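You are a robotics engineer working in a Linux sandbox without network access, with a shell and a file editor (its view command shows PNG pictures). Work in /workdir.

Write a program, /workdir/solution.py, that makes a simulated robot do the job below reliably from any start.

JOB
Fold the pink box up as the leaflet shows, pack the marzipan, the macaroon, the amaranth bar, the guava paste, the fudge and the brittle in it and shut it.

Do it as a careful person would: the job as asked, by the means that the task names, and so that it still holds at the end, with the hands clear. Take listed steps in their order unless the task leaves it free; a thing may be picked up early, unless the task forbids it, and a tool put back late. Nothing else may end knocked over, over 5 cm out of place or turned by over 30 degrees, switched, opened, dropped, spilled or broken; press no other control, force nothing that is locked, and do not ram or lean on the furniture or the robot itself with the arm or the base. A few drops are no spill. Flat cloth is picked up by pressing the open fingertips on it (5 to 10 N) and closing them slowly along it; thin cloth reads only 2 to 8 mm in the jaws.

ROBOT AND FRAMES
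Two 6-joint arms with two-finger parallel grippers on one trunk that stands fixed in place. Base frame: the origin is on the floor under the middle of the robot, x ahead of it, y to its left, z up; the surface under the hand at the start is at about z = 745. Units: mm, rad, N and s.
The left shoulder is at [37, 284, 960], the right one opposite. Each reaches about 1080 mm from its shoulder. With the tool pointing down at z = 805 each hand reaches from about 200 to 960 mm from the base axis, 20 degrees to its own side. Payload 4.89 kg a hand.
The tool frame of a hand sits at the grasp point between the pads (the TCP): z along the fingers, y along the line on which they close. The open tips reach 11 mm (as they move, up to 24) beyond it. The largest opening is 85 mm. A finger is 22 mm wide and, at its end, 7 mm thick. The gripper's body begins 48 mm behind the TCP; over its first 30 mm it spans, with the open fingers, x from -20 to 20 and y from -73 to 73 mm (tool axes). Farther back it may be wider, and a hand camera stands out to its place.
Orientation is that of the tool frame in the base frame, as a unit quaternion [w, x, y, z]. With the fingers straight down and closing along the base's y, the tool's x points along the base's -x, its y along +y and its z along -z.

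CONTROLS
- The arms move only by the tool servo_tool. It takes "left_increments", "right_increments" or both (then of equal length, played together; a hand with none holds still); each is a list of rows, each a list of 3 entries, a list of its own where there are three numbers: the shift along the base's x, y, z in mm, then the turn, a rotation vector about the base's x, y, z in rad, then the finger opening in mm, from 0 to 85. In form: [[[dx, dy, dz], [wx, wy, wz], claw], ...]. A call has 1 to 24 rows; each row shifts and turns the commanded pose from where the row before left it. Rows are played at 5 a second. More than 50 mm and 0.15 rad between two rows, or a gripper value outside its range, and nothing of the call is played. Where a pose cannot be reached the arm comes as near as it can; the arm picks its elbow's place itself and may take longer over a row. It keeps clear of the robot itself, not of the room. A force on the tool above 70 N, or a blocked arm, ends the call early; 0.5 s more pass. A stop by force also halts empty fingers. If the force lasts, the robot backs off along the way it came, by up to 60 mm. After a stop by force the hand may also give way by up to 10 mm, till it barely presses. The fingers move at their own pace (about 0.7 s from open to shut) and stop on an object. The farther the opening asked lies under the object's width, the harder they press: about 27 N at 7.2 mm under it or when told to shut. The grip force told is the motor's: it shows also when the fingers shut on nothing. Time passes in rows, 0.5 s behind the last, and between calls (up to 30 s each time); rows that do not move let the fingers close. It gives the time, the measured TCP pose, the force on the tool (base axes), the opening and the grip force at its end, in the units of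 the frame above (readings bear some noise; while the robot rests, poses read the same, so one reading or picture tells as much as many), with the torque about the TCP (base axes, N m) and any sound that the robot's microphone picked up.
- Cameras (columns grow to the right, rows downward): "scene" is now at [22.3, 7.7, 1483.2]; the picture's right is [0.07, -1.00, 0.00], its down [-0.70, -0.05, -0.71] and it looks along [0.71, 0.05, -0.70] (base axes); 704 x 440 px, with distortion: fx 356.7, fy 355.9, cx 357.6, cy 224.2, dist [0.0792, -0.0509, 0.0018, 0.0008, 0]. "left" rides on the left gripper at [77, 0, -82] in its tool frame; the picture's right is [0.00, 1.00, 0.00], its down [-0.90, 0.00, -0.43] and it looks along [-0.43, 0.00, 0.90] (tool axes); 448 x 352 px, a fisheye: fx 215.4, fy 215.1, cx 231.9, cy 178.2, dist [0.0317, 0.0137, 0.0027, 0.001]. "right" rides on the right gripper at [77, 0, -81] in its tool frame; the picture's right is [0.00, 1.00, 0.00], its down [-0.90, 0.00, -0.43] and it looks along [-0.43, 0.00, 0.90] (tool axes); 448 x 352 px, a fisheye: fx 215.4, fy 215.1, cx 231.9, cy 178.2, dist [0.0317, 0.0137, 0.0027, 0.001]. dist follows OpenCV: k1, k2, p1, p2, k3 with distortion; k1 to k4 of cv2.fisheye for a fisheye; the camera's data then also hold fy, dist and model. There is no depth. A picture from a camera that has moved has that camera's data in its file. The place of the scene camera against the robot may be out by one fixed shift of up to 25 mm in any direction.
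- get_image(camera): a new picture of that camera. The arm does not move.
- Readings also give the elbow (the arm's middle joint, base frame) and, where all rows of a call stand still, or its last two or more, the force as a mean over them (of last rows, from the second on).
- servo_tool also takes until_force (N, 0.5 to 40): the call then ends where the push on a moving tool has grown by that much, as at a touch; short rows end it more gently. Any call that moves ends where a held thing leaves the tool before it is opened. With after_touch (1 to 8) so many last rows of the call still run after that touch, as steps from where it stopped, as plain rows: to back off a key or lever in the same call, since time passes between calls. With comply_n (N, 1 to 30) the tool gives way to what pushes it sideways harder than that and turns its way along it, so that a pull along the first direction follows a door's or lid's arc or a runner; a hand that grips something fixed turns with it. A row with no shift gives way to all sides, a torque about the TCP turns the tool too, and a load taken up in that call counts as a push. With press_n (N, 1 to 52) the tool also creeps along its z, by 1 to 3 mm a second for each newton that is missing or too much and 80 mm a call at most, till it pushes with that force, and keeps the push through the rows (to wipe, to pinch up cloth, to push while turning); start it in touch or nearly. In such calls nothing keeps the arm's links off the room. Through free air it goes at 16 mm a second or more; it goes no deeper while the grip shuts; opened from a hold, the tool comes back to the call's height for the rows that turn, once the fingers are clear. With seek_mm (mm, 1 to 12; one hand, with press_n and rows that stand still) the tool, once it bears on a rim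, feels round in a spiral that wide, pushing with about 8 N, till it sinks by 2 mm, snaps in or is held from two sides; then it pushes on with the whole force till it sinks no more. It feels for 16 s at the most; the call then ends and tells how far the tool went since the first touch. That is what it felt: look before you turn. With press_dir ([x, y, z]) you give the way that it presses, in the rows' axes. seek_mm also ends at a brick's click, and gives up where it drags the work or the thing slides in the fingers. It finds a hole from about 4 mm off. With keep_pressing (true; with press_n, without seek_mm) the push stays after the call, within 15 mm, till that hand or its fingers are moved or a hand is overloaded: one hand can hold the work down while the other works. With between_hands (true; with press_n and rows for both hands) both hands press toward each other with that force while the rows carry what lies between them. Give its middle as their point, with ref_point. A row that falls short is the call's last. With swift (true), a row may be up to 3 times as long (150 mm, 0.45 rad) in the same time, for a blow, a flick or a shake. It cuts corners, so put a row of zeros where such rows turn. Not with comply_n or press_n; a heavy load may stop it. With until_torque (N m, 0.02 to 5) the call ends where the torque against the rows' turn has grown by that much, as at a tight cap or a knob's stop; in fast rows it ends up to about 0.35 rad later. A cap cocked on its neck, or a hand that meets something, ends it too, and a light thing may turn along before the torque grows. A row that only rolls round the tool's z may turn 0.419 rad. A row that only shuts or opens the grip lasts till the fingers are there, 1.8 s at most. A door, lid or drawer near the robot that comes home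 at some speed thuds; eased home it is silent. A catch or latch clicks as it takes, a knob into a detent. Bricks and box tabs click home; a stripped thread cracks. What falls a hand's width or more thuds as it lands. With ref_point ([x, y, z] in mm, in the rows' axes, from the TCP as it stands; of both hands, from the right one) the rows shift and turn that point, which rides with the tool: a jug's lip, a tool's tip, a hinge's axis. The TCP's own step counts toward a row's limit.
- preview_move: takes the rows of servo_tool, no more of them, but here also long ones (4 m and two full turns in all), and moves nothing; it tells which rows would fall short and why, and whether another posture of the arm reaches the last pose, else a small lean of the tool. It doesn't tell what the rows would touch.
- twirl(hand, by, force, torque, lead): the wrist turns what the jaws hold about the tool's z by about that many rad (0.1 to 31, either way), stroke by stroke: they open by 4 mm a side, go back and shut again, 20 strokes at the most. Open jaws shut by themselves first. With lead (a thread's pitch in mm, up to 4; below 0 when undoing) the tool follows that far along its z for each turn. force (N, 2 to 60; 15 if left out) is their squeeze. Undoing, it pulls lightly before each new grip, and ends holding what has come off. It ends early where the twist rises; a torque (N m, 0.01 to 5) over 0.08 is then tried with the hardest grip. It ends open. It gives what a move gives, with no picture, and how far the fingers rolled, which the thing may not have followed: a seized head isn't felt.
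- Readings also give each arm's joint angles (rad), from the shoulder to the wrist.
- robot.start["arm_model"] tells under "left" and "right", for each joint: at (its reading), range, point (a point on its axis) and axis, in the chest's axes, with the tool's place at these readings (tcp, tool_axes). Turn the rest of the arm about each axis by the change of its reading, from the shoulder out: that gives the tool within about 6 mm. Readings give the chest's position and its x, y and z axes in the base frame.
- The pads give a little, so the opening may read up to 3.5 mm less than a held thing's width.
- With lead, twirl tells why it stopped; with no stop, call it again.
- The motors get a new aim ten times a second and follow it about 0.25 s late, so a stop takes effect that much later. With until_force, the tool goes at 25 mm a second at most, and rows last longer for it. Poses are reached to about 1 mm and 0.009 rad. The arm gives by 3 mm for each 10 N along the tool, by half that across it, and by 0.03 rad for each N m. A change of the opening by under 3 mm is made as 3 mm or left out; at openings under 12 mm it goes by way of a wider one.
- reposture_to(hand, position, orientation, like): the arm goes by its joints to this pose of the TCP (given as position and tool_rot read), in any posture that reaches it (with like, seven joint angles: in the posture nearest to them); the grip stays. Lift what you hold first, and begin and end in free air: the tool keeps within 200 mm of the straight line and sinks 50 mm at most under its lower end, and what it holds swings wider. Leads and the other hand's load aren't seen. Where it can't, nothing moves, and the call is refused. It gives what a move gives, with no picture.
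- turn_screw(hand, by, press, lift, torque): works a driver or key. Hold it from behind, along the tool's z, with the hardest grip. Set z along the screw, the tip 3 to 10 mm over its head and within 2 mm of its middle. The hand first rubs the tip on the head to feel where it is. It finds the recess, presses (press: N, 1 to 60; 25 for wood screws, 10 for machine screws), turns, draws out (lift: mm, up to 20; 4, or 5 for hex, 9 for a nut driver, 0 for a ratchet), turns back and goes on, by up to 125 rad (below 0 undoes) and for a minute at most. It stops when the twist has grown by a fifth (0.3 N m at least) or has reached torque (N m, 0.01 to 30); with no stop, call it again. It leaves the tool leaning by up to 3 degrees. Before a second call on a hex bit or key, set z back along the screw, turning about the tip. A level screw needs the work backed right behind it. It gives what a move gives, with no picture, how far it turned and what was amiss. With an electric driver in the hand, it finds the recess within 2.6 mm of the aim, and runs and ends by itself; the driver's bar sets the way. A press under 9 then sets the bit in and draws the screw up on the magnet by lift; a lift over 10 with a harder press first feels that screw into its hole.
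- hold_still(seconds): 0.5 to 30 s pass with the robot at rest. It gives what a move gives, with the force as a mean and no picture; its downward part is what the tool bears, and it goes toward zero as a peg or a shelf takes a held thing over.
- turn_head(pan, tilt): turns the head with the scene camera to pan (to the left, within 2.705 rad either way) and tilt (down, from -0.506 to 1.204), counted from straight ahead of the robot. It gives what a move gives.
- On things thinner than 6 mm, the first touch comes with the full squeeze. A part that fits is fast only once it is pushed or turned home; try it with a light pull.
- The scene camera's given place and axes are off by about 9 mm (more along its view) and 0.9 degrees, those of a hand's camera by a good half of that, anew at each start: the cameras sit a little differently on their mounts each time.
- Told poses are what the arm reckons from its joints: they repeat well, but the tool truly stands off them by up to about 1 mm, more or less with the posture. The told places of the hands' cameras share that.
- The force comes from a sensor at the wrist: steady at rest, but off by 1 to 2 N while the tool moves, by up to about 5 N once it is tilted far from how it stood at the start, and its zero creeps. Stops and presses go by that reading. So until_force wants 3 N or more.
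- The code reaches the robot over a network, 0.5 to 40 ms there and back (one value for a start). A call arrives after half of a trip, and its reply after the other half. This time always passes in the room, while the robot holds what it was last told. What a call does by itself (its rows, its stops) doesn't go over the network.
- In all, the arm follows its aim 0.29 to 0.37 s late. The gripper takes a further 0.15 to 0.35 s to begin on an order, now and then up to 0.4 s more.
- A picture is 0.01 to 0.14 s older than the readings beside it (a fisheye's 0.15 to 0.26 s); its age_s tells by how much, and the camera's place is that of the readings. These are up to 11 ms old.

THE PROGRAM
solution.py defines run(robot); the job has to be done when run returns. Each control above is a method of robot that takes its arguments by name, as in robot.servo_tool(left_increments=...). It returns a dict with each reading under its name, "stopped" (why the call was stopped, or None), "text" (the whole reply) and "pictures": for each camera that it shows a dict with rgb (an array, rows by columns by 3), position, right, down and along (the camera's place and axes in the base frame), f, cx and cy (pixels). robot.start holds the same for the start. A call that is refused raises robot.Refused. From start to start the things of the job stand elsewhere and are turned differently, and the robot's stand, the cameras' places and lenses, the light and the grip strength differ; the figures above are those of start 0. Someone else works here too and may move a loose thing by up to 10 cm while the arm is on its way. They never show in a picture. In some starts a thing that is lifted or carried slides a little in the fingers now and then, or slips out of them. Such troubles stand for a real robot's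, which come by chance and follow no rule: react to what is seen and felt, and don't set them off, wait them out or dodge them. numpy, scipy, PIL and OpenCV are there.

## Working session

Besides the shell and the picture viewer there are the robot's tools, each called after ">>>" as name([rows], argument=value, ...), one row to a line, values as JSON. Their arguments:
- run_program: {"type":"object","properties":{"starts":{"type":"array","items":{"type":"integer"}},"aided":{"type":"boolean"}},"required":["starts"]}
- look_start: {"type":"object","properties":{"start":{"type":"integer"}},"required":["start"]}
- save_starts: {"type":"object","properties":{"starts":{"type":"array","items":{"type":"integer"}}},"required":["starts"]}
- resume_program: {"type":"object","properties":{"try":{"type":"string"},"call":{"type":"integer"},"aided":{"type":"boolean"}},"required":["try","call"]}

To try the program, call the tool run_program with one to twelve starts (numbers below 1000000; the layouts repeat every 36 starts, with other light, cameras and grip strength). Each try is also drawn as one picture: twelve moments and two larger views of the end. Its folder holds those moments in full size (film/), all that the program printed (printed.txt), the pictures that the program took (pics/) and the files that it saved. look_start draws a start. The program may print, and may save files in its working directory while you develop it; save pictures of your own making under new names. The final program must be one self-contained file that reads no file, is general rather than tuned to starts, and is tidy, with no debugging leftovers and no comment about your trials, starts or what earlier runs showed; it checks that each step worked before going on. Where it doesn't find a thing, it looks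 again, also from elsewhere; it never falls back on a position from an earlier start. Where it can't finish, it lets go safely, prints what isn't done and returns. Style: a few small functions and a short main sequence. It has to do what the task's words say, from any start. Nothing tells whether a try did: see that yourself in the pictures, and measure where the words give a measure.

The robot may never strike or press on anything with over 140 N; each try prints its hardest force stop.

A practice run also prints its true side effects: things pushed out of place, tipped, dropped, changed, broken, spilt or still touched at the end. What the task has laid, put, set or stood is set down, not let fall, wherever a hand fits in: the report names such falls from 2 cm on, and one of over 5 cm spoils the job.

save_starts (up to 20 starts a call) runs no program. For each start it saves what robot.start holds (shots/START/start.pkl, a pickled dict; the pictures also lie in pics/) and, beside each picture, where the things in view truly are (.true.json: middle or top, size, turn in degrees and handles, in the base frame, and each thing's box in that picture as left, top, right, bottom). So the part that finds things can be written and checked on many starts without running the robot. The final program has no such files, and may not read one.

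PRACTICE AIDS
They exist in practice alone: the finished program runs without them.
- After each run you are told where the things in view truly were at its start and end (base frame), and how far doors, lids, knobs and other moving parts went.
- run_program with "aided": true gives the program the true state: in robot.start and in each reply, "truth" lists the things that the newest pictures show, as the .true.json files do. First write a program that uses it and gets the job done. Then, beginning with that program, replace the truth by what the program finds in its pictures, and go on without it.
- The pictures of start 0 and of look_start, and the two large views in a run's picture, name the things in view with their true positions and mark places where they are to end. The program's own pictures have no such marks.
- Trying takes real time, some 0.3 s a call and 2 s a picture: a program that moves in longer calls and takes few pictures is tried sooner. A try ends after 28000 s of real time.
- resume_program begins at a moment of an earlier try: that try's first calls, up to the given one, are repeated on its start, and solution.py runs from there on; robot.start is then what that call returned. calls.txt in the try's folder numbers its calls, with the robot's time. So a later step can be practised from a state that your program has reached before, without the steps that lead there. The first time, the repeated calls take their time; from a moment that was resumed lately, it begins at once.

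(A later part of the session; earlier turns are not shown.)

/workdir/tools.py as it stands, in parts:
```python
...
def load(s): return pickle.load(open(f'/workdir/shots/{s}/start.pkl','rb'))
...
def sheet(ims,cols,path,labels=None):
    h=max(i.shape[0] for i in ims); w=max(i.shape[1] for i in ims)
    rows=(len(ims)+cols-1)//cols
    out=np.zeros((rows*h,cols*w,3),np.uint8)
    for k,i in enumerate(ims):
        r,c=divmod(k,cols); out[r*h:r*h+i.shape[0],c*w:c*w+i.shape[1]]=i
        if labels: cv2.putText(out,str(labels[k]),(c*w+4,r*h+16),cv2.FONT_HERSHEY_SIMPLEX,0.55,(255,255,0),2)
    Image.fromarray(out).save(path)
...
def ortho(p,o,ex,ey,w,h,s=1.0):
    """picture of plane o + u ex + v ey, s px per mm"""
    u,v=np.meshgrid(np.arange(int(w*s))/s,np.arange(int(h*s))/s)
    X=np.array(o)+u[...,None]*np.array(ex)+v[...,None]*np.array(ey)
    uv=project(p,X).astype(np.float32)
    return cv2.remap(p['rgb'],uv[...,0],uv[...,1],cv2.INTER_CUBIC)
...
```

```bash
cd /workdir; cat tools.py; echo -----; cat lay.py; echo ----; cat v.py; cat L; ls shots/0 shots/0/pics; cat shots/0/pics/000_scene.true.json | head -80
```

```text
import numpy as np, pickle, json, cv2
from PIL import Image, ImageDraw
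def load(s): return pickle.load(open(f'/workdir/shots/{s}/start.pkl','rb'))
def truth(s,c='scene'): return json.load(open(f'/workdir/shots/{s}/pics/000_{c}.true.json'))['things']
def sheet(ims,cols,path,labels=None):
    h=max(i.shape[0] for i in ims); w=max(i.shape[1] for i in ims)
    rows=(len(ims)+cols-1)//cols
    out=np.zeros((rows*h,cols*w,3),np.uint8)
    for k,i in enumerate(ims):
        r,c=divmod(k,cols); out[r*h:r*h+i.shape[0],c*w:c*w+i.shape[1]]=i
        if labels: cv2.putText(out,str(labels[k]),(c*w+4,r*h+16),cv2.FONT_HERSHEY_SIMPLEX,0.55,(255,255,0),2)
    Image.fromarray(out).save(path)
def up(i,k): return cv2.resize(i,None,fx=k,fy=k,interpolation=cv2.INTER_CUBIC)
def rays(p,uv):
    uv=np.asarray(uv,float).reshape(-1,1,2)
    K=np.array([[p['f'],0,p['cx']],[0,p['fy'],p['cy']],[0,0,1.]])
    d=np.array(p['dist'],float)
    n=(cv2.fisheye.undistortPoints(uv,K,d) if p['model']=='fisheye' else cv2.undistortPoints(uv,K,d)).reshape(-1,2)
    R=np.array([p['right'],p['down'],p['along']])
    return np.c_[n,np.ones(len(n))]@R
def onplane(p,uv,z):
    r=rays(p,uv); o=np.array(p['position'])
    return o+r*((z-o[2])/r[:,2])[:,None]
def project(p,X):
    X=np.asarray(X,float); sh=X.shape[:-1]
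    R=np.array([p['right'],p['down'],p['along']])
    c=(X.reshape(-1,3)-np.array(p['position']))@R.T
    d=p['dist']
    if p['model']=='fisheye':
        r=np.hypot(c[:,0],c[:,1])+1e-9; th=np.arctan2(r,c[:,2]); t2=th*th
        td=th*(1+t2*(d[0]+t2*(d[1]+t2*(d[2]+t2*d[3]))))
        x,y=c[:,0]/r*td,c[:,1]/r*td
    else:
        z=np.maximum(c[:,2],1e-3)
        a,b=c[:,0]/z,c[:,1]/z; r2=np.minimum(a*a+b*b,2.5)
        k=1+r2*(d[0]+r2*(d[1]+r2*d[4]))
        x=a*k+2*d[2]*a*b+d[3]*(r2+2*a*a); y=b*k+d[2]*(r2+2*b*b)+2*d[3]*a*b
    return np.c_[p['f']*x+p['cx'],p['fy']*y+p['cy']].reshape(*sh,2)
def ortho(p,o,ex,ey,w,h,s=1.0):
    """picture of plane o + u ex + v ey, s px per mm"""
    u,v=np.meshgrid(np.arange(int(w*s))/s,np.arange(int(h*s))/s)
    X=np.array(o)+u[...,None]*np.array(ex)+v[...,None]*np.array(ey)
    uv=project(p,X).astype(np.float32)
    return cv2.remap(p['rgb'],uv[...,0],uv[...,1],cv2.INTER_CUBIC)
def loadpic(path):
    p=json.load(open(path.replace('.png','.json'))); p['rgb']=np.array(Image.open(path).convert('RGB')); return p
-----
from tools import *
SW=['marzipan','macaroon','amaranth bar','guava paste','fudge','brittle']
G=np.array([(-78,36),(-78,-36),(0,36),(0,-36),(78,36),(78,-36)],float)
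def r2(a): a=np.radians(a); return np.array([[np.cos(a),-np.sin(a)],[np.sin(a),np.cos(a)]])
def layout(s):
    T={t['name']:t for t in truth(s)}; b=T['pink box']
    k=[i for i,n in enumerate(SW) if n in T]; P=np.array([T[SW[i]]['centre'][:2] for i in k]); A=G[k]
    a=np.degrees(np.angle(((P-P.mean(0))@[1,1j]*np.conj((A-A.mean(0))@[1,1j])).sum())); c=P.mean(0)-r2(a)@A.mean(0)
    return np.array(b['centre'][:2]),b['yaw'],c,a,len(k),b['foot_top_z'][0]
if __name__=='__main__':
    for s in range(36):
        o,y,c,a,n,z=layout(s); C=c+np.array([(115,75),(115,-75),(-115,75),(-115,-75)])@r2(a).T
        st=load(s)
        print(s,o,y,'board',c.round(),round(a),n,'ymax',C[C[:,1].argmax()].round(),'z',z,'R',np.round(st['right_position']),'L',np.round(st['left_position']))
----
import sys,glob
from tools import *
# usage: v.py run [pattern] [scale] [cols] [start:stop]
d=sorted(glob.glob(f'/workdir/runs/{sys.argv[1]}*'))[0]
pat=sys.argv[2] if len(sys.argv)>2 else ''
k=float(sys.argv[3]) if len(sys.argv)>3 else 1
cols=int(sys.argv[4]) if len(sys.argv)>4 else 3
f=[x for x in sorted(glob.glob(d+'/pics/*.png'),key=lambda x:int(x.split('/')[-1].split('_')[0])) if pat in x.split('/')[-1] and '/000_' not in x]
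if len(sys.argv)>5: f=eval('f['+sys.argv[5]+']')
ims=[]
for x in f:
    i=np.array(Image.open(x).convert('RGB'))
    if 'scene' in x: i=up(i[100:320,200:480],1.6)
    else: i=i[::-1,::-1].copy()
    ims.append(up(i,k))
sheet(ims,cols,'/workdir/view/a.png',[x.split('/')[-1][:-4] for x in f])
#!/bin/bash
# L [run] : print log of the newest (or given) run
d=$(ls -d /workdir/runs/${1}* | sort -V | tail -1); f=$(find $d -name log.txt | head -1); cat $f; tail -5 $d/printed.txt
shots/0:
pics
start.pkl

shots/0/pics:
000_left.json
000_left.png
000_left.true.json
000_right.json
000_right.png
000_right.true.json
000_scene.json
000_scene.png
000_scene.true.json
{"time_s": 0.0, "things": [{"name": "pink box", "centre": [745.0, 204.0, 746.0], "size": [183.0, 193.0, 3.0], "yaw": -7.0, "tilt": 0, "foot_top_z": [745.0, 748.0], "box": [266, 203, 350, 258]}, {"name": "marzipan", "centre": [713.0, -93.0, 762.0], "size": [43.0, 43.0, 17.0], "yaw": 10.0, "tilt": 0, "foot_top_z": [754.0, 771.0], "box": [407, 231, 423, 247]}, {"name": "pink box inside", "top": [746.0, 206.0, 748.0], "size": [156.0, 156.0], "yaw": -7.0}, {"name": "macaroon", "centre": [720.0, -164.0, 764.0], "size": [43.0, 43.0, 20.0], "yaw": 3.0, "tilt": 0, "foot_top_z": [754.0, 774.0], "box": [433, 232, 450, 246]}, {"name": "amaranth bar", "centre": [791.0, -85.0, 763.0], "size": [50.0, 34.0, 18.0], "yaw": 12.0, "tilt": 0, "foot_top_z": [754.0, 772.0], "box": [404, 211, 420, 227]}, {"name": "guava paste", "centre": [798.0, -157.0, 763.0], "size": [42.0, 32.0, 19.0], "yaw": 10.0, "tilt": 0, "foot_top_z": [754.0, 773.0], "box": [430, 212, 445, 226]}, {"name": "fudge", "centre": [868.0, -77.0, 763.0], "size": [52.0, 28.0, 19.0], "yaw": 3.0, "tilt": 0, "foot_top_z": [754.0, 773.0], "box": [403, 194, 414, 210]}, {"name": "brittle",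 "centre": [875.0, -149.0, 762.0], "size": [50.0, 32.0, 17.0], "yaw": 12.0, "tilt": 0, "foot_top_z": [754.0, 771.0], "box": [425, 194, 440, 209]}, {"name": "pink box left side", "centre": [630.0, 218.0, 746.0], "moves": "turns", "axis": [0.12, 0.99, 0.0], "pivot": [655.0, 215.0, 746.0], "now": 0.0, "shut_open": [90.0, 0.0], "box": [261, 246, 335, 272]}, {"name": "pink box left front ear", "centre": [615.0, 96.0, 746.0], "handles": [[623.0, 72.0, 746.0]], "moves": "turns", "axis": [-0.99, 0.12, 0.0], "pivot": [618.0, 125.0, 746.0], "now": -0.0, "shut_open": [90.0, 0.0], "box": [330, 257, 356, 274]}, {"name": "pink box front wall", "centre": [731.0, 83.0, 746.0], "moves": "turns", "axis": [-0.99, 0.12, 0.0], "pivot": [734.0, 108.0, 746.0], "now": -0.0, "shut_open": [90.0, 0.0], "box": [336, 211, 367, 261]}, {"name": "pink box left back ear", "centre": [644.0, 338.0, 746.0], "handles": [[657.0, 358.0, 746.0]], "moves": "turns", "axis": [0.99, -0.12, 0.0], "pivot": [640.0, 310.0, 746.0], "now": 0.0, "shut_open": [90.0, 0.0], "box": [243, 244, 267, 260]}, {"name": "pink box wall top", "centre": [728.0, 55.0, 746.0], "moves": "turns", "axis": [-0.99, 0.12, 0.0], "pivot": [728.0, 58.0, 746.0], "now": -0.0, "shut_open": [90.0, 0.0], "box": [354, 215, 369, 260]}, {"name": "pink box inner wall", "centre": [724.0, 27.0, 746.0], "handles": [[722.0, 11.0, 746.0]], "moves": "turns", "axis": [-0.99, 0.12, 0.0], "pivot": [727.0, 52.0, 746.0], "now": 0.0, "shut_open": [90.0, 0.0], "box": [357, 215, 384, 261]}, {"name": "pink box back wall", "centre": [760.0, 325.0, 746.0], "moves": "turns", "axis": [0.99, -0.12, 0.0], "pivot": [757.0, 300.0, 746.0], "now": -0.0, "shut_open": [90.0, 0.0], "box": [249, 201, 289, 246]}, {"name": "pink box right side", "centre": [861.0, 190.0, 746.0], "moves":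 "turns", "axis": [-0.12, -0.99, 0.0], "pivot": [836.0, 193.0, 746.0], "now": 0.0, "shut_open": [90.0, 0.0], "box": [290, 193, 353, 211]}]}
```

View /workdir/start0/pics/000_scene.png

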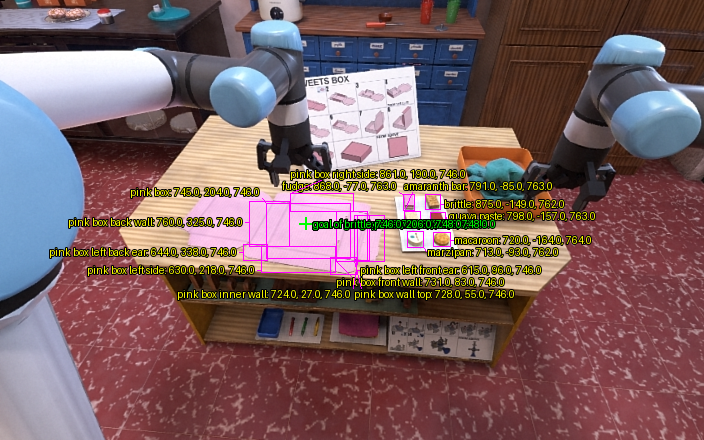

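```bash
cd /workdir; python3 lay.py; ls runs; ./L 021; echo; ./L 019 | head -40; ./L 016 | head -50
```

```text
0 [745. 204.] -7.0 board [ 794. -121.] 6 6 ymax [901. -35.] z 745.0 R [ 591. -324. 1008.] L [ 624.  188. 1007.]
1 [820. 251.] 11.0 board [ 762. -120.] 160 6 ymax [679. -10.] z 745.0 R [ 560. -227.  988.] L [ 615.  276. 1056.]
2 [844. 224.] 16.0 board [ 804. -162.] -115 6 ymax [785. -26.] z 745.0 R [ 678. -365. 1040.] L [533. 173. 986.]
3 [824. 229.] -5.0 board [ 928. -124.] -7 6 ymax [824. -35.] z 745.0 R [ 673. -312. 1027.] L [ 651.  290. 1058.]
4 [794. 209.] -13.0 board [ 790. -118.] -10 6 ymax [689. -24.] z 745.0 R [ 684. -267. 1003.] L [ 533.  173. 1085.]
5 [730. 310.] -28.0 board [921. -21.] 6 6 ymax [1028.   65.] z 745.0 R [ 593. -169. 1068.] L [ 646.  440. 1011.]
6 [822. 276.] -9.0 board [ 751. -111.] 179 6 ymax [638. -33.] z 745.0 R [ 716. -260.  989.] L [ 714.  304. 1014.]
7 [824. 221.] -17.0 board [ 879. -143.] -5 6 ymax [771. -59.] z 745.0 R [ 503. -246. 1082.] L [605. 186. 996.]
8 [821. 225.] 4.0 board [ 878. -106.] -2 6 ymax [766. -27.] z 745.0 R [ 690. -381. 1058.] L [ 582.  200. 1032.]
9 [838. 219.] -17.0 board [ 825. -134.] 9 6 ymax [926. -42.] z 745.0 R [ 501. -251. 1068.] L [ 642.  303. 1031.]
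10 [782. 226.] -12.0 board [ 843. -131.] -178 6 ymax [955. -52.] z 745.0 R [ 514. -314. 1058.] L [551. 243. 983.]
11 [752. 199.] -8.0 board [ 825. -122.] -3 6 ymax [714. -41.] z 745.0 R [ 610. -331. 1066.] L [ 541.  242. 1008.]
12 [744. 268.] -31.0 board [ 708. -155.] -87 6 ymax [777. -36.] z 745.0 R [ 656. -331. 1045.] L [ 656.  319. 1000.]
13 [774. 250.] 1.0 board [ 851. -144.] -3 6 ymax [740. -63.] z 745.0 R [ 710. -266.  988.] L [ 593.  237. 1060.]
14 [779. 206.] -3.0 board [ 709. -132.] 170 6 ymax [609. -38.] z 745.0 R [ 674. -370.  996.] L [ 588.  266. 1037.]
15 [778. 322.] -18.0 board [ 706. -104.] -70 6 ymax [738.  30.] z 745.0 R [ 627. -298. 1038.] L [569. 310. 984.]
16 [792. 310.] -30.0 board [806. -31.] 8 6 ymax [909.  60.] z 745.0 R [ 549. -114. 1017.] L [ 584.  329. 1049.]
17 [739. 234.] 5.0 board [ 861. -193.] 6 6 ymax [ 968. -107.] z 745.0 R [ 494. -266. 1086.] L [ 574.  202. 1033.]
18 [755. 228.] 5.0 board [ 864. -134.] 178 6 ymax [751. -55.] z 745.0 R [ 525. -289. 1032.] L [ 587.  295. 1021.]
19 [835. 201.] -8.0 board [ 887. -104.] -5 6 ymax [780. -19.] z 745.0 R [ 702. -396. 1037.] L [ 510.  232. 1068.]
20 [846. 344.] -17.0 board [736. -21.] 18 6 ymax [821.  87.] z 745.0 R [ 690. -277. 1026.] L [ 644.  307. 1085.]
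21 [859. 337.] 1.0 board [783. -60.] 97 6 ymax [843.  63.] z 745.0 R [ 620. -182. 1081.] L [ 672.  302. 1028.]
22 [823. 247.] 7.0 board [ 848. -156.] -1 6 ymax [734. -79.] z 745.0 R [ 648. -283. 1076.] L [ 673.  209. 1035.]
23 [792. 276.] 33.0 board [758. -72.] -171 6 ymax [860.  19.] z 745.0 R [ 540. -151. 1084.] L [668. 383. 982.]
24 [783. 212.] -10.0 board [ 863. -116.] -167 6 ymax [959. -18.] z 745.0 R [ 653. -315.  992.] L [565. 186. 980.]
25 [814. 228.] 24.0 board [ 849. -143.] 10 6 ymax [949. -49.] z 745.0 R [ 522. -205. 1074.] L [ 518.  215. 1036.]
26 [856. 157.] 24.0 board [ 845. -158.] 0 6 ymax [960. -83.] z 745.0 R [ 637. -349. 1006.] L [ 580.  204. 1045.]
27 [810. 300.] 21.0 board [806. -87.] 168 6 ymax [710.  11.] z 745.0 R [ 682. -321.  992.] L [ 610.  351. 1084.]
28 [791. 246.] 11.0 board [ 754. -124.] -79 6 ymax [806.   3.] z 745.0 R [ 594. -208. 1059.] L [714. 344. 991.]
29 [861. 243.] 6.0 board [ 753. -196.] 116 6 ymax [771. -60.] z 745.0 R [ 507. -239. 1067.] L [631. 132. 987.]
30 [789. 146.] -30.0 board [ 866. -184.] 6 6 ymax [973. -98.] z 745.0 R [ 674. -358. 1025.] L [ 545.  130. 1012.]
31 [744. 196.] 28.0 board [ 944. -248.] -4 6 ymax [ 834. -166.] z 745.0 R [ 575. -314. 1057.] L [ 617.  154. 1038.]
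32 [861. 208.] 31.0 board [ 814. -134.] -166 6 ymax [907. -33.] z 745.0 R [ 635. -361. 1024.] L [ 615.  174. 1013.]
33 [812. 199.] 3.0 board [ 790. -132.] -162 6 ymax [876. -25.] z 745.0 R [ 602. -218.  984.] L [ 714.  262. 1003.]
34 [800. 268.] 29.0 board [ 868. -130.] 16 6 ymax [958. -26.] z 745.0 R [ 654. -245.  982.] L [ 600.  248. 1027.]
35 [799. 336.] 9.0 board [828. -27.] 6 6 ymax [934.  60.] z 745.0 R [ 547. -118. 1085.] L [ 579.  259. 1030.]
003_start3
004_start0
005_start0
006_start0
007_start0
008_start0
009_start0
010_start0
011_start0
012_start0
013_start0
014_start0
015_start0
016_start0
016_start36
016_start72
017_start72
018_start72
019_start72
020_start72
021_start72
/workdir/runs/021_start72 2
STOPPED stopped in row 8 (right hand): the held thing left the tool; the comma
[147.0] fold 148 |r [35.2 -82.6 16.8] F[-1.8 1.4 0.7] g29 box 752 204 y-8 fw=88 iw=63 lbe=83 lfe=90 ls=90 rfe=90 rs=89 wt=87 
[149.5] gap 14 |r [35.0 -90.0 24.3] F[-1.6 3.2 -2.6] g18 box 752 202 y-8 z751.0 t2 fw=89 iw=85 lbe=83 lfe=90 ls=90 rfe=90 rs=89 wt=82 
[151.8] gap 10.5 |r [34.9 -92.1 24.9] F[-1.9 2.5 -1.5] g13 box 752 202 y-8 z750.0 t2 fw=89 iw=104 lbe=83 lfe=90 ls=90 rfe=90 rs=89 wt=71 
[153.6] drag |r [34.6 -92.2 18.6] F[-2.6 2.9 2.4] g13 box 752 203 y-8 fw=89 iw=104 lbe=83 lfe=90 ls=90 rfe=90 rs=89 wt=71 
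[155.6] clamped |r [35.0 -93.3 18.6] F[-2.0 1.5 3.7] g9 box 752 203 y-8 fw=90 iw=109 lbe=83 lfe=90 ls=90 rfe=90 rs=88 wt=71 
[164.6] top |l [-81.9 -93.6 57.1] F[-7.6 1.8 22.3] g0 box 753 203 y-8 fw=90 iw=108 lfe=90 ls=90 rbe=84 rfe=90 rs=88 wt=72 
[166.1] top |l [-81.9 -93.7 57.0] F[-7.5 0.1 30.4] g0 box 753 203 y-8 fw=90 iw=107 lfe=90 ls=90 rbe=84 rfe=90 rs=88 wt=73 
[167.5] top |l [-82.0 -94.1 56.6] F[-11.0 -0.0 39.3] g0 box 753 203 y-8 fw=90 iw=106 lfe=90 ls=90 rbe=84 rfe=90 rs=88 wt=74 
[168.9] top |l [-81.9 -94.1 56.6] F[-12.0 0.1 47.2] g0 box 753 203 y-8 fw=90 iw=106 lfe=90 ls=90 rbe=84 rfe=90 rs=89 wt=75 
[171.1] top free |l [-140.0 -92.9 110.1] F[-0.5 -1.1 -0.8] g0 box 752 203 y-8 fw=90 iw=106 lfe=90 ls=88 rbe=84 rfe=90 rs=89 wt=75 
[177.2] carried |l [-41.2 291.1 200.2] F[-1.7 -1.4 -1.2] g0 |r [35.1 -93.4 23.6] F[0.2 -0.1 -0.1] g9 box 721 170 y20 fw=90 iw=106 lfe=90 ls=89 rbe=84 rfe=90 rs=89 wt=74 
[181.8] pitched |l [-149.5 199.1 14.4] F[-0.2 0.1 -0.6] g0 |r [35.5 -99.4 26.6] F[0.1 -0.5 -0.8] g9 box 723 166 y20 z777.0 t14 fw=90 iw=106 lfe=90 llw=1 ls=88 rfe=90 rs=88 wt=74 
[184.5] down |l [-99.4 198.8 14.3] F[-2.0 -0.2 -2.5] g0 |r [35.4 -92.9 23.7] F[1.2 -0.3 2.3] g10 box 723 172 y18 z756.0 t2 fw=90 iw=105 lbe=83 lfe=90 llw=4 rfe=90 rs=89 wt=75 
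[186.3] broken |l [-104.6 179.7 58.9] F[-1.6 0.6 -3.6] g0 |r [34.8 -92.5 23.5] F[0.8 -0.5 2.4] g10 box 722 173 y18 z758.0 t4 fw=90 iw=104 lbe=83 lfe=90 llw=4 rfe=90 rs=89 wt=76 
[191.2] lid up |l [-99.6 94.2 104.2] F[-1.3 3.5 -1.2] g0 box 724 171 y19 z749.0 t2 fw=90 iw=102 lbe=90 lfe=90 llw=4 rfe=90 rs=89 wt=78 
[197.8] lid rest |l [-199.8 229.0 140.5] F[-0.5 0.2 -1.4] g0 box 723 171 y20 fw=90 iw=101 lfe=90 llw=1 ls=89 rfe=90 rs=89 wt=79 
rest 44
[204.2] pinch |l [-111.9 235.8 137.0] F[-3.9 -2.1 -0.4] g3 box 723 171 y20 fw=90 iw=100 lfe=90 rfe=90 rs=89 wt=80 
   NOTE ['heard: click, click']
[210.7] twisted |l [-82.2 218.2 155.3] F[0.4 -3.9 -0.8] g3 box 722 171 y20 fw=90 iw=100 lfe=90 llw=99 rfe=90 rs=89 wt=80 
   resync left [-0.1 -1.5  0.5] 0.006
[214.6] twist free |l [-126.7 258.6 245.9] F[-1.5 -0.8 -1.2] g40 box 723 172 y20 fw=90 iw=100 lfe=90 llw=51 ls=89 rfe=90 rs=89 wt=80 
   resync left [ 1.1  1.4 -1.6] 0.005
[223.0] caught |l [-98.5 85.1 194.2] F[-1.3 -1.2 -1.1] g85 box 722 172 y20 fw=90 iw=100 lfe=90 llw=51 rfe=90 rs=89 wt=80 
[227.0] squeezed |l [-68.8 87.7 195.7] F[-4.8 0.7 -0.2] g14 box 726 176 y17 z747.0 t1 fw=90 iw=100 lfe=90 llw=144 rfe=90 rs=89 wt=80 
[235.6] squeeze free |l [-132.1 296.0 270.7] F[-2.9 -3.3 -0.9] g80 box 725 173 y18 fw=90 iw=100 lfe=90 ls=89 rbe=84 rfe=90 rs=89 wt=80 
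[241.2] pinch |l [111.8 236.9 137.5] F[-3.4 -2.9 -0.1] g3 box 725 173 y19 fw=90 iw=100 lfe=90 rfe=90 rlw=-1 rs=89 wt=80 
[247.7] twisted |l [82.4 219.4 155.5] F[1.8 -1.6 1.6] g3 box 721 171 y21 fw=90 iw=100 lfe=90 rfe=90 rlw=100 rs=89 wt=80 
[252.4] twist free |l [127.0 259.5 245.7] F[-0.8 -2.0 0.3] g40 box 721 172 y20 fw=90 iw=100 lfe=90 ls=89 rfe=90 rs=89 wt=80 
[261.7] caught |l [99.5 83.9 196.3] F[-1.1 -1.4 0.1] g85 box 722 172 y20 fw=90 iw=100 lfe=90 rfe=90 rlw=53 rs=89 wt=80 
[265.7] squeezed |l [68.5 88.1 196.8] F[4.5 -0.8 1.6] g13 box 719 170 y22 fw=90 iw=100 lfe=90 rfe=90 rlw=155 rs=89 wt=80 
[274.3] squeeze free |l [131.7 295.7 270.6] F[-2.4 -4.5 0.9] g79 box 719 170 y21 fw=90 iw=100 lfe=90 ls=89 rfe=90 rs=89 wt=80 
[280.0] pinch |l [0.8 277.7 176.3] F[-0.5 -3.1 0.1] g3 box 719 170 y21 fw=90 iw=100 lfe=90 rfe=90 rs=89 wt=80 
[283.6] twisted |l [0.7 297.8 109.7] F[5.0 0.7 1.4] g3 box 719 171 y21 fw=90 iw=100 lfe=90 lf=110 rfe=90 rlw=90 wt=81 
[286.1] twist free |l [-0.0 238.9 250.7] F[1.2 0.5 0.3] g40 box 720 171 y21 fw=90 iw=100 lfe=90 ls=89 lf=56 rfe=90 rs=89 wt=81 
[293.1] caught |l [0.5 74.7 243.3] F[-2.5 -3.3 0.6] g85 box 720 171 y21 fw=90 iw=100 lfe=90 lid=6 lf=55 rfe=90 rs=89 wt=81 
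[297.8] squeezed |l [0.7 88.9 205.8] F[2.3 -0.5 2.2] g11 box 720 171 y21 fw=90 iw=100 lfe=90 lid=7 lf=163 rfe=90 rs=89 wt=81 
[307.8] squeeze free |l [0.2 365.5 208.2] F[-2.9 -4.5 0.3] g80 box 720 171 y21 fw=90 iw=100 lfe=90 ls=89 lf=93 rfe=90 rs=89 wt=81 
   resync right [  0.5   0.8 -11.7] 0.003
[313.7] stop |r [0.1 -103.7 25.2] F[0.2 -1.6 -0.7] g0 box 720 170 y21 fw=90 iw=99 lfe=90 ls=89 lf=93 rfe=90 rs=89 wt=80 
[317.8] upright |l [0.2 102.5 217.2] F[-2.9 -3.7 0.0] g0 box 720 167 y21 fw=90 iw=99 lfe=90 lid=6 lf=93 rfe=90 rlw=90 wt=80 
   resync left [0.9 1.6 0.6] 0.005
[319.6] shut 130 |l [0.8 -4.0 181.8] F[-1.8 -1.6 0.3] g0 |r [0.2 -103.6 25.2] F[-0.5 -1.6 -0.8] g0 box 720 167 y21 fw=90 iw=99 lfe=90 lid=37 lf=93 rfe=90 rlw=90 wt=80 
[321.1] shut 150 |l [-0.7 -44.6 138.8] F[-1.3 -1.8 0.3] g0 |r [0.3 -103.7 25.1] F[-0.5 -0.9 -0.4] g0 box 720 167 y20 fw=90 iw=99 lfe=90 lid=58 lf=93 rfe=90 rlw=90 wt=80 
[322.6] shut 165 |l [-0.3 -62.0 98.7] F[-0.8 -1.0 0.3] g0 |r [0.3 -103.7 25.0] F[0.2 -0.7 -0.6] g0 box 720 167 y20 fw=90 iw=99 lfe=90 lid=73 lf=93 rfe=90 rlw=90 wt=80 
[324.1] shut 175 |l [0.0 -65.1 89.6] F[-8.5 13.1 37.1] g0 |r [-0.5 -103.5 26.0] F[-0.0 -2.3 -1.5] g0 box 721 167 y20 fw=89 iw=88 lfe=90 lid=76 lf=93 rfe=90 rlw=90 wt=91 
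[325.3] shut 180 |l [0.5 -65.3 88.9] F[-12.3 18.4 63.0] g0 |r [-0.6 -103.5 26.5] F[0.4 -3.6 -1.6] g0 box 721 167 y20 fw=89 iw=84 lfe=90 lid=76 lf=93 rfe=90 rlw=90 wt=95 
   NOTE ['stops so far: 1, the hardest at 80 N']
STOPPED stopped in row 2 (left hand): the force on the tool passed its limit a
[326.2] pressed |l [2.1 -65.5 89.7] F[-0.8 1.8 5.5] g0 |r [-0.1 -104.3 24.5] F[0.0 -2.6 -1.1] g0 box 723 167 y20 fw=89 iw=84 lfe=90 lid=76 lf=93 rfe=90 rlw=90 wt=95 
   NOTE ['stops so far: 1, the hardest at 80 N']
   resync left [-0.2 -0.1 -1.8] 0.005
[332.4] let go |l [-0.2 -68.5 154.8] F[-0.4 -1.1 -0.6] g0 |r [0.7 -104.0 24.7] F[-0.3 -0.9 -0.7] g0 box 722 167 y20 fw=90 iw=84 lfe=90 ls=90 rfe=90 rs=90 wt=95 
[338.0] later |l [-0.1 -68.5 154.7] F[-0.5 -1.0 -0.8] g0 |r [0.7 -104.0 24.7] F[-0.5 -1.0 -0.8] g0 box 722 167 y20 fw=90 iw=84 lfe=90 ls=90 rfe=90 rs=90 wt=95 
[338.0] end |l [-0.1 -68.5 154.7] F[-0.5 -1.0 -0.8] g0 |r [0.7 -104.0 24.7] F[-0.5 -1.0 -0.8] g0 box 722 167 y20 fw=90 iw=84 lfe=90 ls=90 rfe=90 rs=90 wt=95 

/workdir/runs/019_start72 2
[105.2] side grip |l [-91.5 34.9 16.1] F[-0.1 -1.2 0.4] g3 box 749 204 y-8 lbe=83 lfe=87 ls=90 rfe=86 
[107.5] side hold |l [-91.2 35.3 15.4] F[-5.0 -2.2 19.4] g3 box 749 204 y-8 lbe=83 lfe=87 ls=90 rfe=86 
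   resync left [-0.2  0.1 -2.2] 0.005
[110.4] box lifted |l [-91.8 35.1 47.8] F[0.5 -1.0 -0.5] g3 |r [-45.5 -185.5 62.1] F[0.3 -0.5 0.3] g61 box 748 204 y-8 z765.0 t9 lbe=83 lfe=87 ls=82 rfe=86 
[112.2] under |r [-44.8 -163.4 19.9] F[1.1 -6.5 -0.7] g62 box 748 208 y-8 z765.0 t9 fw=1 lbe=83 lfe=87 ls=82 rfe=86 
[115.7] box down |l [-90.8 36.3 15.4] F[-3.1 1.5 16.8] g3 |r [-45.5 -162.1 20.4] F[1.0 -3.0 -0.8] g61 box 750 205 y-8 fw=9 iw=5 lbe=83 lfe=87 ls=90 rfe=86 wt=5 
[118.8] front up |r [-1.0 -54.3 80.4] F[0.5 -3.7 2.3] g62 box 753 207 y-6 fw=91 iw=7 lbe=83 lfe=90 ls=90 rfe=91 wt=9 
[121.5] front rest |r [-0.9 -177.6 110.2] F[0.4 -0.1 -0.4] g61 box 753 207 y-6 fw=43 iw=1 lbe=83 lfe=87 ls=90 rfe=86 wt=1 
[125.7] roll 45 |r [-0.7 -100.2 82.7] F[-0.4 -2.3 3.6] g50 box 753 207 y-6 fw=91 iw=13 lbe=83 lfe=93 ls=90 rfe=93 wt=22 
[127.4] roll 90 |r [-0.6 -80.4 59.1] F[-0.4 0.9 7.3] g45 box 753 207 y-6 fw=90 iw=18 lbe=83 lfe=90 ls=90 rfe=97 wt=52 
STOPPED stopped in row 4 (right hand): the held thing left the tool; the commanded pose is now the measured one
[129.7] roll 120 |r [-0.5 -79.5 40.9] F[-0.5 -1.2 4.4] g43 box 753 207 y-7 fw=88 iw=12 lbe=83 lfe=90 ls=90 rfe=94 wt=75 
[131.8] roll 150 |r [0.9 -85.9 23.5] F[-0.7 0.7 8.5] g35 box 753 207 y-7 fw=88 iw=12 lbe=83 lfe=90 ls=90 rfe=92 wt=87 
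[133.0] roll 165 |r [1.0 -88.5 20.9] F[1.2 4.3 10.8] g35 box 753 207 y-7 fw=85 iw=14 lbe=83 lfe=89 ls=90 rfe=89 wt=92 
STOPPED stopped in row 4 (right hand): the held thing left the tool; the commanded pose is now the measured one
[134.5] squeezed |r [0.7 -89.3 21.7] F[0.4 -0.5 1.9] g35 box 753 207 y-7 fw=85 iw=13 lbe=83 lfe=89 ls=90 rfe=89 wt=92 
STOPPED stopped in row 3 (right hand): the held thing left the tool; the commanded pose is now the measured one
[136.1] free |r [0.1 -91.8 23.5] F[0.1 -1.0 5.9] g37 box 753 207 y-7 fw=85 iw=10 lbe=83 lfe=89 ls=90 rfe=90 wt=91 
[142.8] grip |r [-0.0 -91.4 22.1] F[-0.8 2.8 7.5] g35 box 753 207 y-7 fw=84 iw=12 lbe=83 lfe=89 ls=90 rfe=89 wt=93 
   resync right [ 0.3  0.6 -2.5] 0.003
[152.4] carried |l [-44.6 275.7 200.4] F[-2.0 -1.2 -1.0] g0 |r [-0.1 -93.5 28.2] F[-1.1 0.2 4.5] g35 box 753 206 y-7 fw=82 iw=13 lfe=89 ls=88 rbe=84 rfe=89 rs=88 wt=87 
   resync left [ 1.5 -0.9  0.3] 0.008
[155.9] pitched |l [-148.5 199.0 14.2] F[-0.2 0.3 -0.6] g0 |r [-0.5 -100.5 30.6] F[-1.1 -0.1 1.4] g35 box 756 204 y-6 fw=72 iw=9 lbe=83 lfe=87 ls=84 rfe=87 rs=84 wt=80 
STOPPED stopped in row 2 (right hand): the held thing left the tool; the commanded pose is now the measured one
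[161.3] down |l [-100.3 199.9 14.0] F[-0.4 0.3 -0.7] g0 |r [1.0 -92.0 24.2] F[-2.2 2.0 16.5] g35 box 751 204 y-7 fw=85 iw=11 lbe=83 lfe=102 ls=91 rfe=102 rs=91 wt=91 
[164.8] lid up |l [-100.6 94.6 102.7] F[0.1 0.5 -0.7] g0 box 751 204 y-7 fw=86 iw=11 lbe=83 lfe=102 ls=92 rfe=102 rs=92 wt=93 
   resync left [ 18.9 -22.7 -47.3] 0.003
[171.7] lid rest |l [-211.1 237.3 142.7] F[-0.2 0.2 -0.7] g0 box 751 204 y-7 fw=85 iw=11 lfe=101 ls=92 rbe=84 rfe=101 rs=92 wt=93 
rest 44
   resync left [-112.1  -16.2    4.9] 2.155
[177.0] pinch |l [-112.3 237.7 137.6] F[-2.8 -2.6 -0.2] g2 box 751 204 y-7 fw=85 iw=12 lfe=100 ls=92 rbe=84 rfe=100 rs=92 wt=93 
[184.3] twisted |l [-75.0 222.0 152.6] F[-0.7 -1.2 0.4] g2 box 751 204 y-7 fw=85 iw=13 lfe=99 ls=92 rbe=84 rfe=99 rs=92 wt=93 
[188.8] twist free |l [-119.4 265.3 242.5] F[-1.1 -1.2 -1.1] g40 box 751 204 y-7 fw=85 iw=13 lfe=99 ls=92 rbe=84 rfe=99 rs=92 wt=93 
[196.9] caught |l [-97.7 82.8 195.8] F[-1.3 -0.8 -0.2] g80 box 751 204 y-6 fw=85 iw=14 lfe=97 ls=92 rbe=84 rfe=97 rs=92 wt=94 
[201.2] squeezed |l [-66.3 91.9 195.9] F[-0.4 0.4 -0.9] g4 box 751 204 y-6 fw=85 iw=14 lfe=97 ls=92 rbe=84 rfe=97 rs=92 wt=94 
[209.8] squeeze free |l [-67.5 299.7 215.8] F[-2.3 -2.6 -0.5] g50 box 752 204 y-6 fw=87 iw=28 lfe=90 ls=92 rbe=84 rfe=90 rs=91 wt=92 
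[213.7] pinch |l [112.1 237.6 137.5] F[-2.2 -3.0 0.0] g2 box 752 204 y-6 fw=87 iw=25 lfe=90 ls=91 rfe=90 rs=91 wt=95 
[221.0] twisted |l [74.8 222.3 152.7] F[-1.2 -0.8 -0.9] g2 box 752 204 y-6 z748.0 t1 fw=88 iw=23 lfe=90 ls=91 rfe=90 rs=91 wt=97 
[225.2] twist free |l [119.6 265.2 242.9] F[-1.1 -1.6 -0.2] g40 box 752 203 y-6 z748.0 t1 fw=88 iw=23 lfe=90 ls=91 rbe=84 rfe=90 rs=91 wt=97 
/workdir/runs/016_start72 2
   resync right [ 0.6 -0.6  1.5] 0.001
[7.4] hold |l [-100.0 58.9 121.3] F[0.3 0.0 0.4] g60 |r [0.1 -9.4 9.5] F[-9.4 -3.6 35.1] g0 box 746 204 y-7 
[11.3] edge [-135.8   29.7   -0.3] |l [-105.9 29.8 2.7] F[-14.1 2.5 2.2] g63 box 748 204 y-7 
[13.2] lifted [-119.    29.6   36.4] |l [-89.1 29.6 39.4] F[-10.8 3.5 4.4] g63 box 749 204 y-7 ls=48 
   resync left [ 6.1 -0.3  0.6] 0.003
[-89.66045663  30.           0.        ]
[14.9] released |l [-106.8 29.7 40.4] F[0.2 -0.3 0.0] g60 box 749 204 y-7 ls=19 
[19.6] over |l [-43.4 29.5 29.3] F[-3.0 0.0 7.6] g31 box 749 204 y-7 lbe=-5 lfe=-5 ls=137 
[32.1] held |l [-43.2 29.5 29.0] F[-2.3 -0.2 6.5] g31 box 749 204 y-7 lbe=-7 lfe=-7 ls=138 
[33.9] free |l [-111.5 30.4 74.7] F[0.0 0.0 -0.4] g60 box 749 204 y-7 lbe=-1 lfe=-1 ls=82 
[38.6] edge [138.8  30.2   0.9] |l [108.9 30.2 3.7] F[15.5 0.7 -0.2] g62 box 748 204 y-7 lfe=-1 ls=82 rs=1 
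[40.5] lifted [121.2  30.3  37.3] |l [91.3 30.2 40.0] F[10.5 1.2 3.8] g62 box 748 204 y-7 lfe=-1 ls=82 rs=50 
   resync left [-3.7 -0.2 -0. ] 0.002
[92.85269159 30.          0.        ]
[41.3] released |l [109.2 29.8 39.7] F[0.5 -0.1 0.7] g60 box 748 204 y-7 lfe=-1 ls=82 rs=20 
[46.0] over |l [48.7 29.8 29.0] F[3.4 0.0 5.5] g31 box 748 204 y-7 lfe=-1 ls=82 rbe=-1 rfe=-1 rs=135 
[58.5] held |l [48.5 29.9 28.7] F[2.9 0.2 5.2] g31 box 748 204 y-7 lfe=-1 ls=82 rbe=-2 rfe=-2 rs=136 
[60.3] free |l [115.5 30.0 75.3] F[0.6 0.9 -0.1] g60 box 748 204 y-7 lfe=-1 ls=82 rbe=-1 rfe=-1 rs=80 
[65.2] ear over |l [84.6 67.3 24.1] F[0.4 0.5 0.3] g17 box 748 204 y-7 lfe=-1 ls=82 rbe=159 rfe=-1 rs=90 
[66.6] ear free |l [79.3 66.9 74.3] F[0.4 0.1 -0.1] g25 box 748 204 y-7 lfe=-1 ls=82 rbe=86 rfe=-1 rs=81 
STOPPED stopped in row 24 (left hand): the held thing left the tool; the commanded pose is now the measured one
[71.7] ear over |l [-82.7 66.6 23.7] F[-0.9 -0.7 -1.1] g17 box 749 204 y-7 lbe=160 lfe=-1 ls=92 rfe=-1 rs=81 
[73.1] ear free |l [-78.8 67.0 73.8] F[0.0 -0.1 -0.2] g25 box 749 204 y-7 lbe=84 lfe=-1 ls=82 rfe=-1 rs=81 
   resync right [ -0.2   0.2 -10.6] 0.002
   resync right [-0.4  1.3  0.8] 0.005
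[80.4] hold |l [-1.6 44.5 6.9] F[-7.9 -4.0 29.1] g0 |r [-62.0 -139.6 91.6] F[-0.0 0.3 -0.2] g56 box 749 204 y-7 lbe=83 lfe=-1 ls=82 rbe=84 rs=81 
[86.8] ear over |r [-83.0 -67.8 24.0] F[-0.6 -0.3 0.6] g17 box 751 204 y-7 lbe=83 lfe=158 ls=89 rbe=84 rs=80 
[88.2] ear free |r [-78.4 -68.2 73.4] F[0.3 -0.3 -0.6] g25 box 751 204 y-7 lbe=83 lfe=88 ls=82 rbe=84 rs=80 
STOPPED stopped in row 24 (right hand): the held thing left the tool; the commanded pose is now the measured one
[94.6] ear over |r [85.3 -67.9 24.0] F[1.3 -1.2 -0.2] g15 box 750 204 y-7 lbe=83 ls=82 rbe=84 rfe=161 rs=92 
[96.1] ear free |r [78.1 -67.4 74.2] F[0.3 -0.7 -0.9] g25 box 749 204 y-8 lbe=83 ls=82 rbe=84 rfe=88 rs=81 
[96.1] ears |l [-0.7 45.4 6.8] F[-6.8 -1.7 29.3] g0 |r [78.1 -67.4 74.2] F[0.3 -0.7 -0.9] g25 box 749 204 y-8 lbe=83 ls=82 rbe=84 rfe=88 rs=81 
[102.0] edge [  -0.6 -198.2    0.4] |r [-0.6 -168.4 3.6] F[-0.1 -11.8 4.3] g63 box 750 204 y-8 lbe=83 lfe=87 rbe=84 rfe=86 
   resync right [-1.4  2.9 -0.4] 0.007
[104.7] lifted [  -1.3 -162.9   70.2] |r [-1.4 -133.1 73.2] F[0.2 -0.5 0.0] g61 box 750 205 y-8 iw=-1 lbe=83 lfe=87 rbe=84 rfe=86 wt=1 
[  0.         -96.62737684   0.        ]
[105.5] released |r [-1.3 -155.6 76.0] F[-0.3 -0.3 0.6] g61 box 750 205 y-8 iw=-1 lbe=83 ls=82 rbe=84 rfe=86 wt=1 
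[109.3] up |r [0.1 -81.2 86.8] F[-0.1 -0.8 0.0] g61 box 750 205 y-8 lbe=83 lfe=87 ls=82 rbe=84 rfe=86 rs=81 
[111.0] back |r [0.1 -178.7 72.8] F[0.5 0.2 0.3] g61 box 750 205 y-8 iw=-1 lbe=83 ls=82 rbe=84 rs=81 wt=1 
[111.0] end |l [0.0 45.8 6.8] F[-5.7 0.4 28.6] g0 |r [0.1 -178.7 72.8] F[0.5 0.2 0.3] g61 box 750 205 y-8 iw=-1 lbe=83 ls=82 rbe=84 rs=81 wt=1 
```

```bash
cd /workdir; ls runs/016_start72 runs/021_start72 runs/021_start72/pics | head -60; f=$(find runs/016_start72 -name "solution.py" | head -1); [ -n "$f" ] && sed -n '/^def run/,$p' $f; cat runs/021_start72/printed.txt | tail -5; python3 -c "
from tools import *
ims=[]
for s in (2,5,12,15,20,21,23,26,30,32,34,35):
    p=load(s)['pictures']['scene']
    o=ortho(p,(1250,800,745),(0,-1,0),(-1,0,0),1350,800,0.4)
    ims.append(o)
sheet(ims,3,'view/a.png',[2,5,12,15,20,21,23,26,30,32,34,35])
"
```

```text
runs/016_start72:
calls.txt
film
film.png
log.txt
pics
printed.txt
solution.py

runs/021_start72:
calls.txt
film
film.png
log.txt
pics
printed.txt
solution.py

runs/021_start72/pics:
110_left.json
110_left.png
117_left.json
117_left.png
125_left.json
125_left.png
132_left.json
132_left.png
139_left.json
139_left.png
145_left.json
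145_left.png
153_left.json
153_left.png
160_scene.json
160_scene.png
162_scene.json
162_scene.png
164_scene.json
164_scene.png
166_scene.json
166_scene.png
168_scene.json
168_scene.png
170_scene.json
170_scene.png
173_scene.json
173_scene.png
175_left.json
175_left.png
def run(robot):
    b=Bot(robot); b.frame()
    RH=rx(35)@rz(90)@DOWN
    b.move({'left':[([-100,60,120],rz(-90)@DOWN,60)],'right':[([0,-150,200],RH,0),([0,-10,50],RH,0)]})
    hold(b,'right',[0,-10,9],RH,0,35); b.show('hold')
    kw=[dict(wait=5),dict(wait=0,rep=2),dict(wait=12)][VAR%3]
    side(b,-1,**kw); b.frame()
    side(b,1,**kw); b.frame()
    ear(b,'left',1,1,rz(-90)@DOWN); ear(b,'left',-1,1,rz(-90)@DOWN)
    RL=rx(-25)@rz(-90)@DOWN; RR=rx(22)@rz(90)@DOWN
    unhold(b,'right',100)
    b.move({'right':[([-60,-140,90],RR,55)],'left':[([0,60,90],RL,0)]})
    hold(b,'left',[0,45,8],RL,0,30); b.frame(); b.show('hold')
    ear(b,'right',-1,-1,RR); ear(b,'right',1,-1,RR)
    b.show('ears'); b.pic('right')
    front_up(b)
    b.pic('left'); b.show('end')
```

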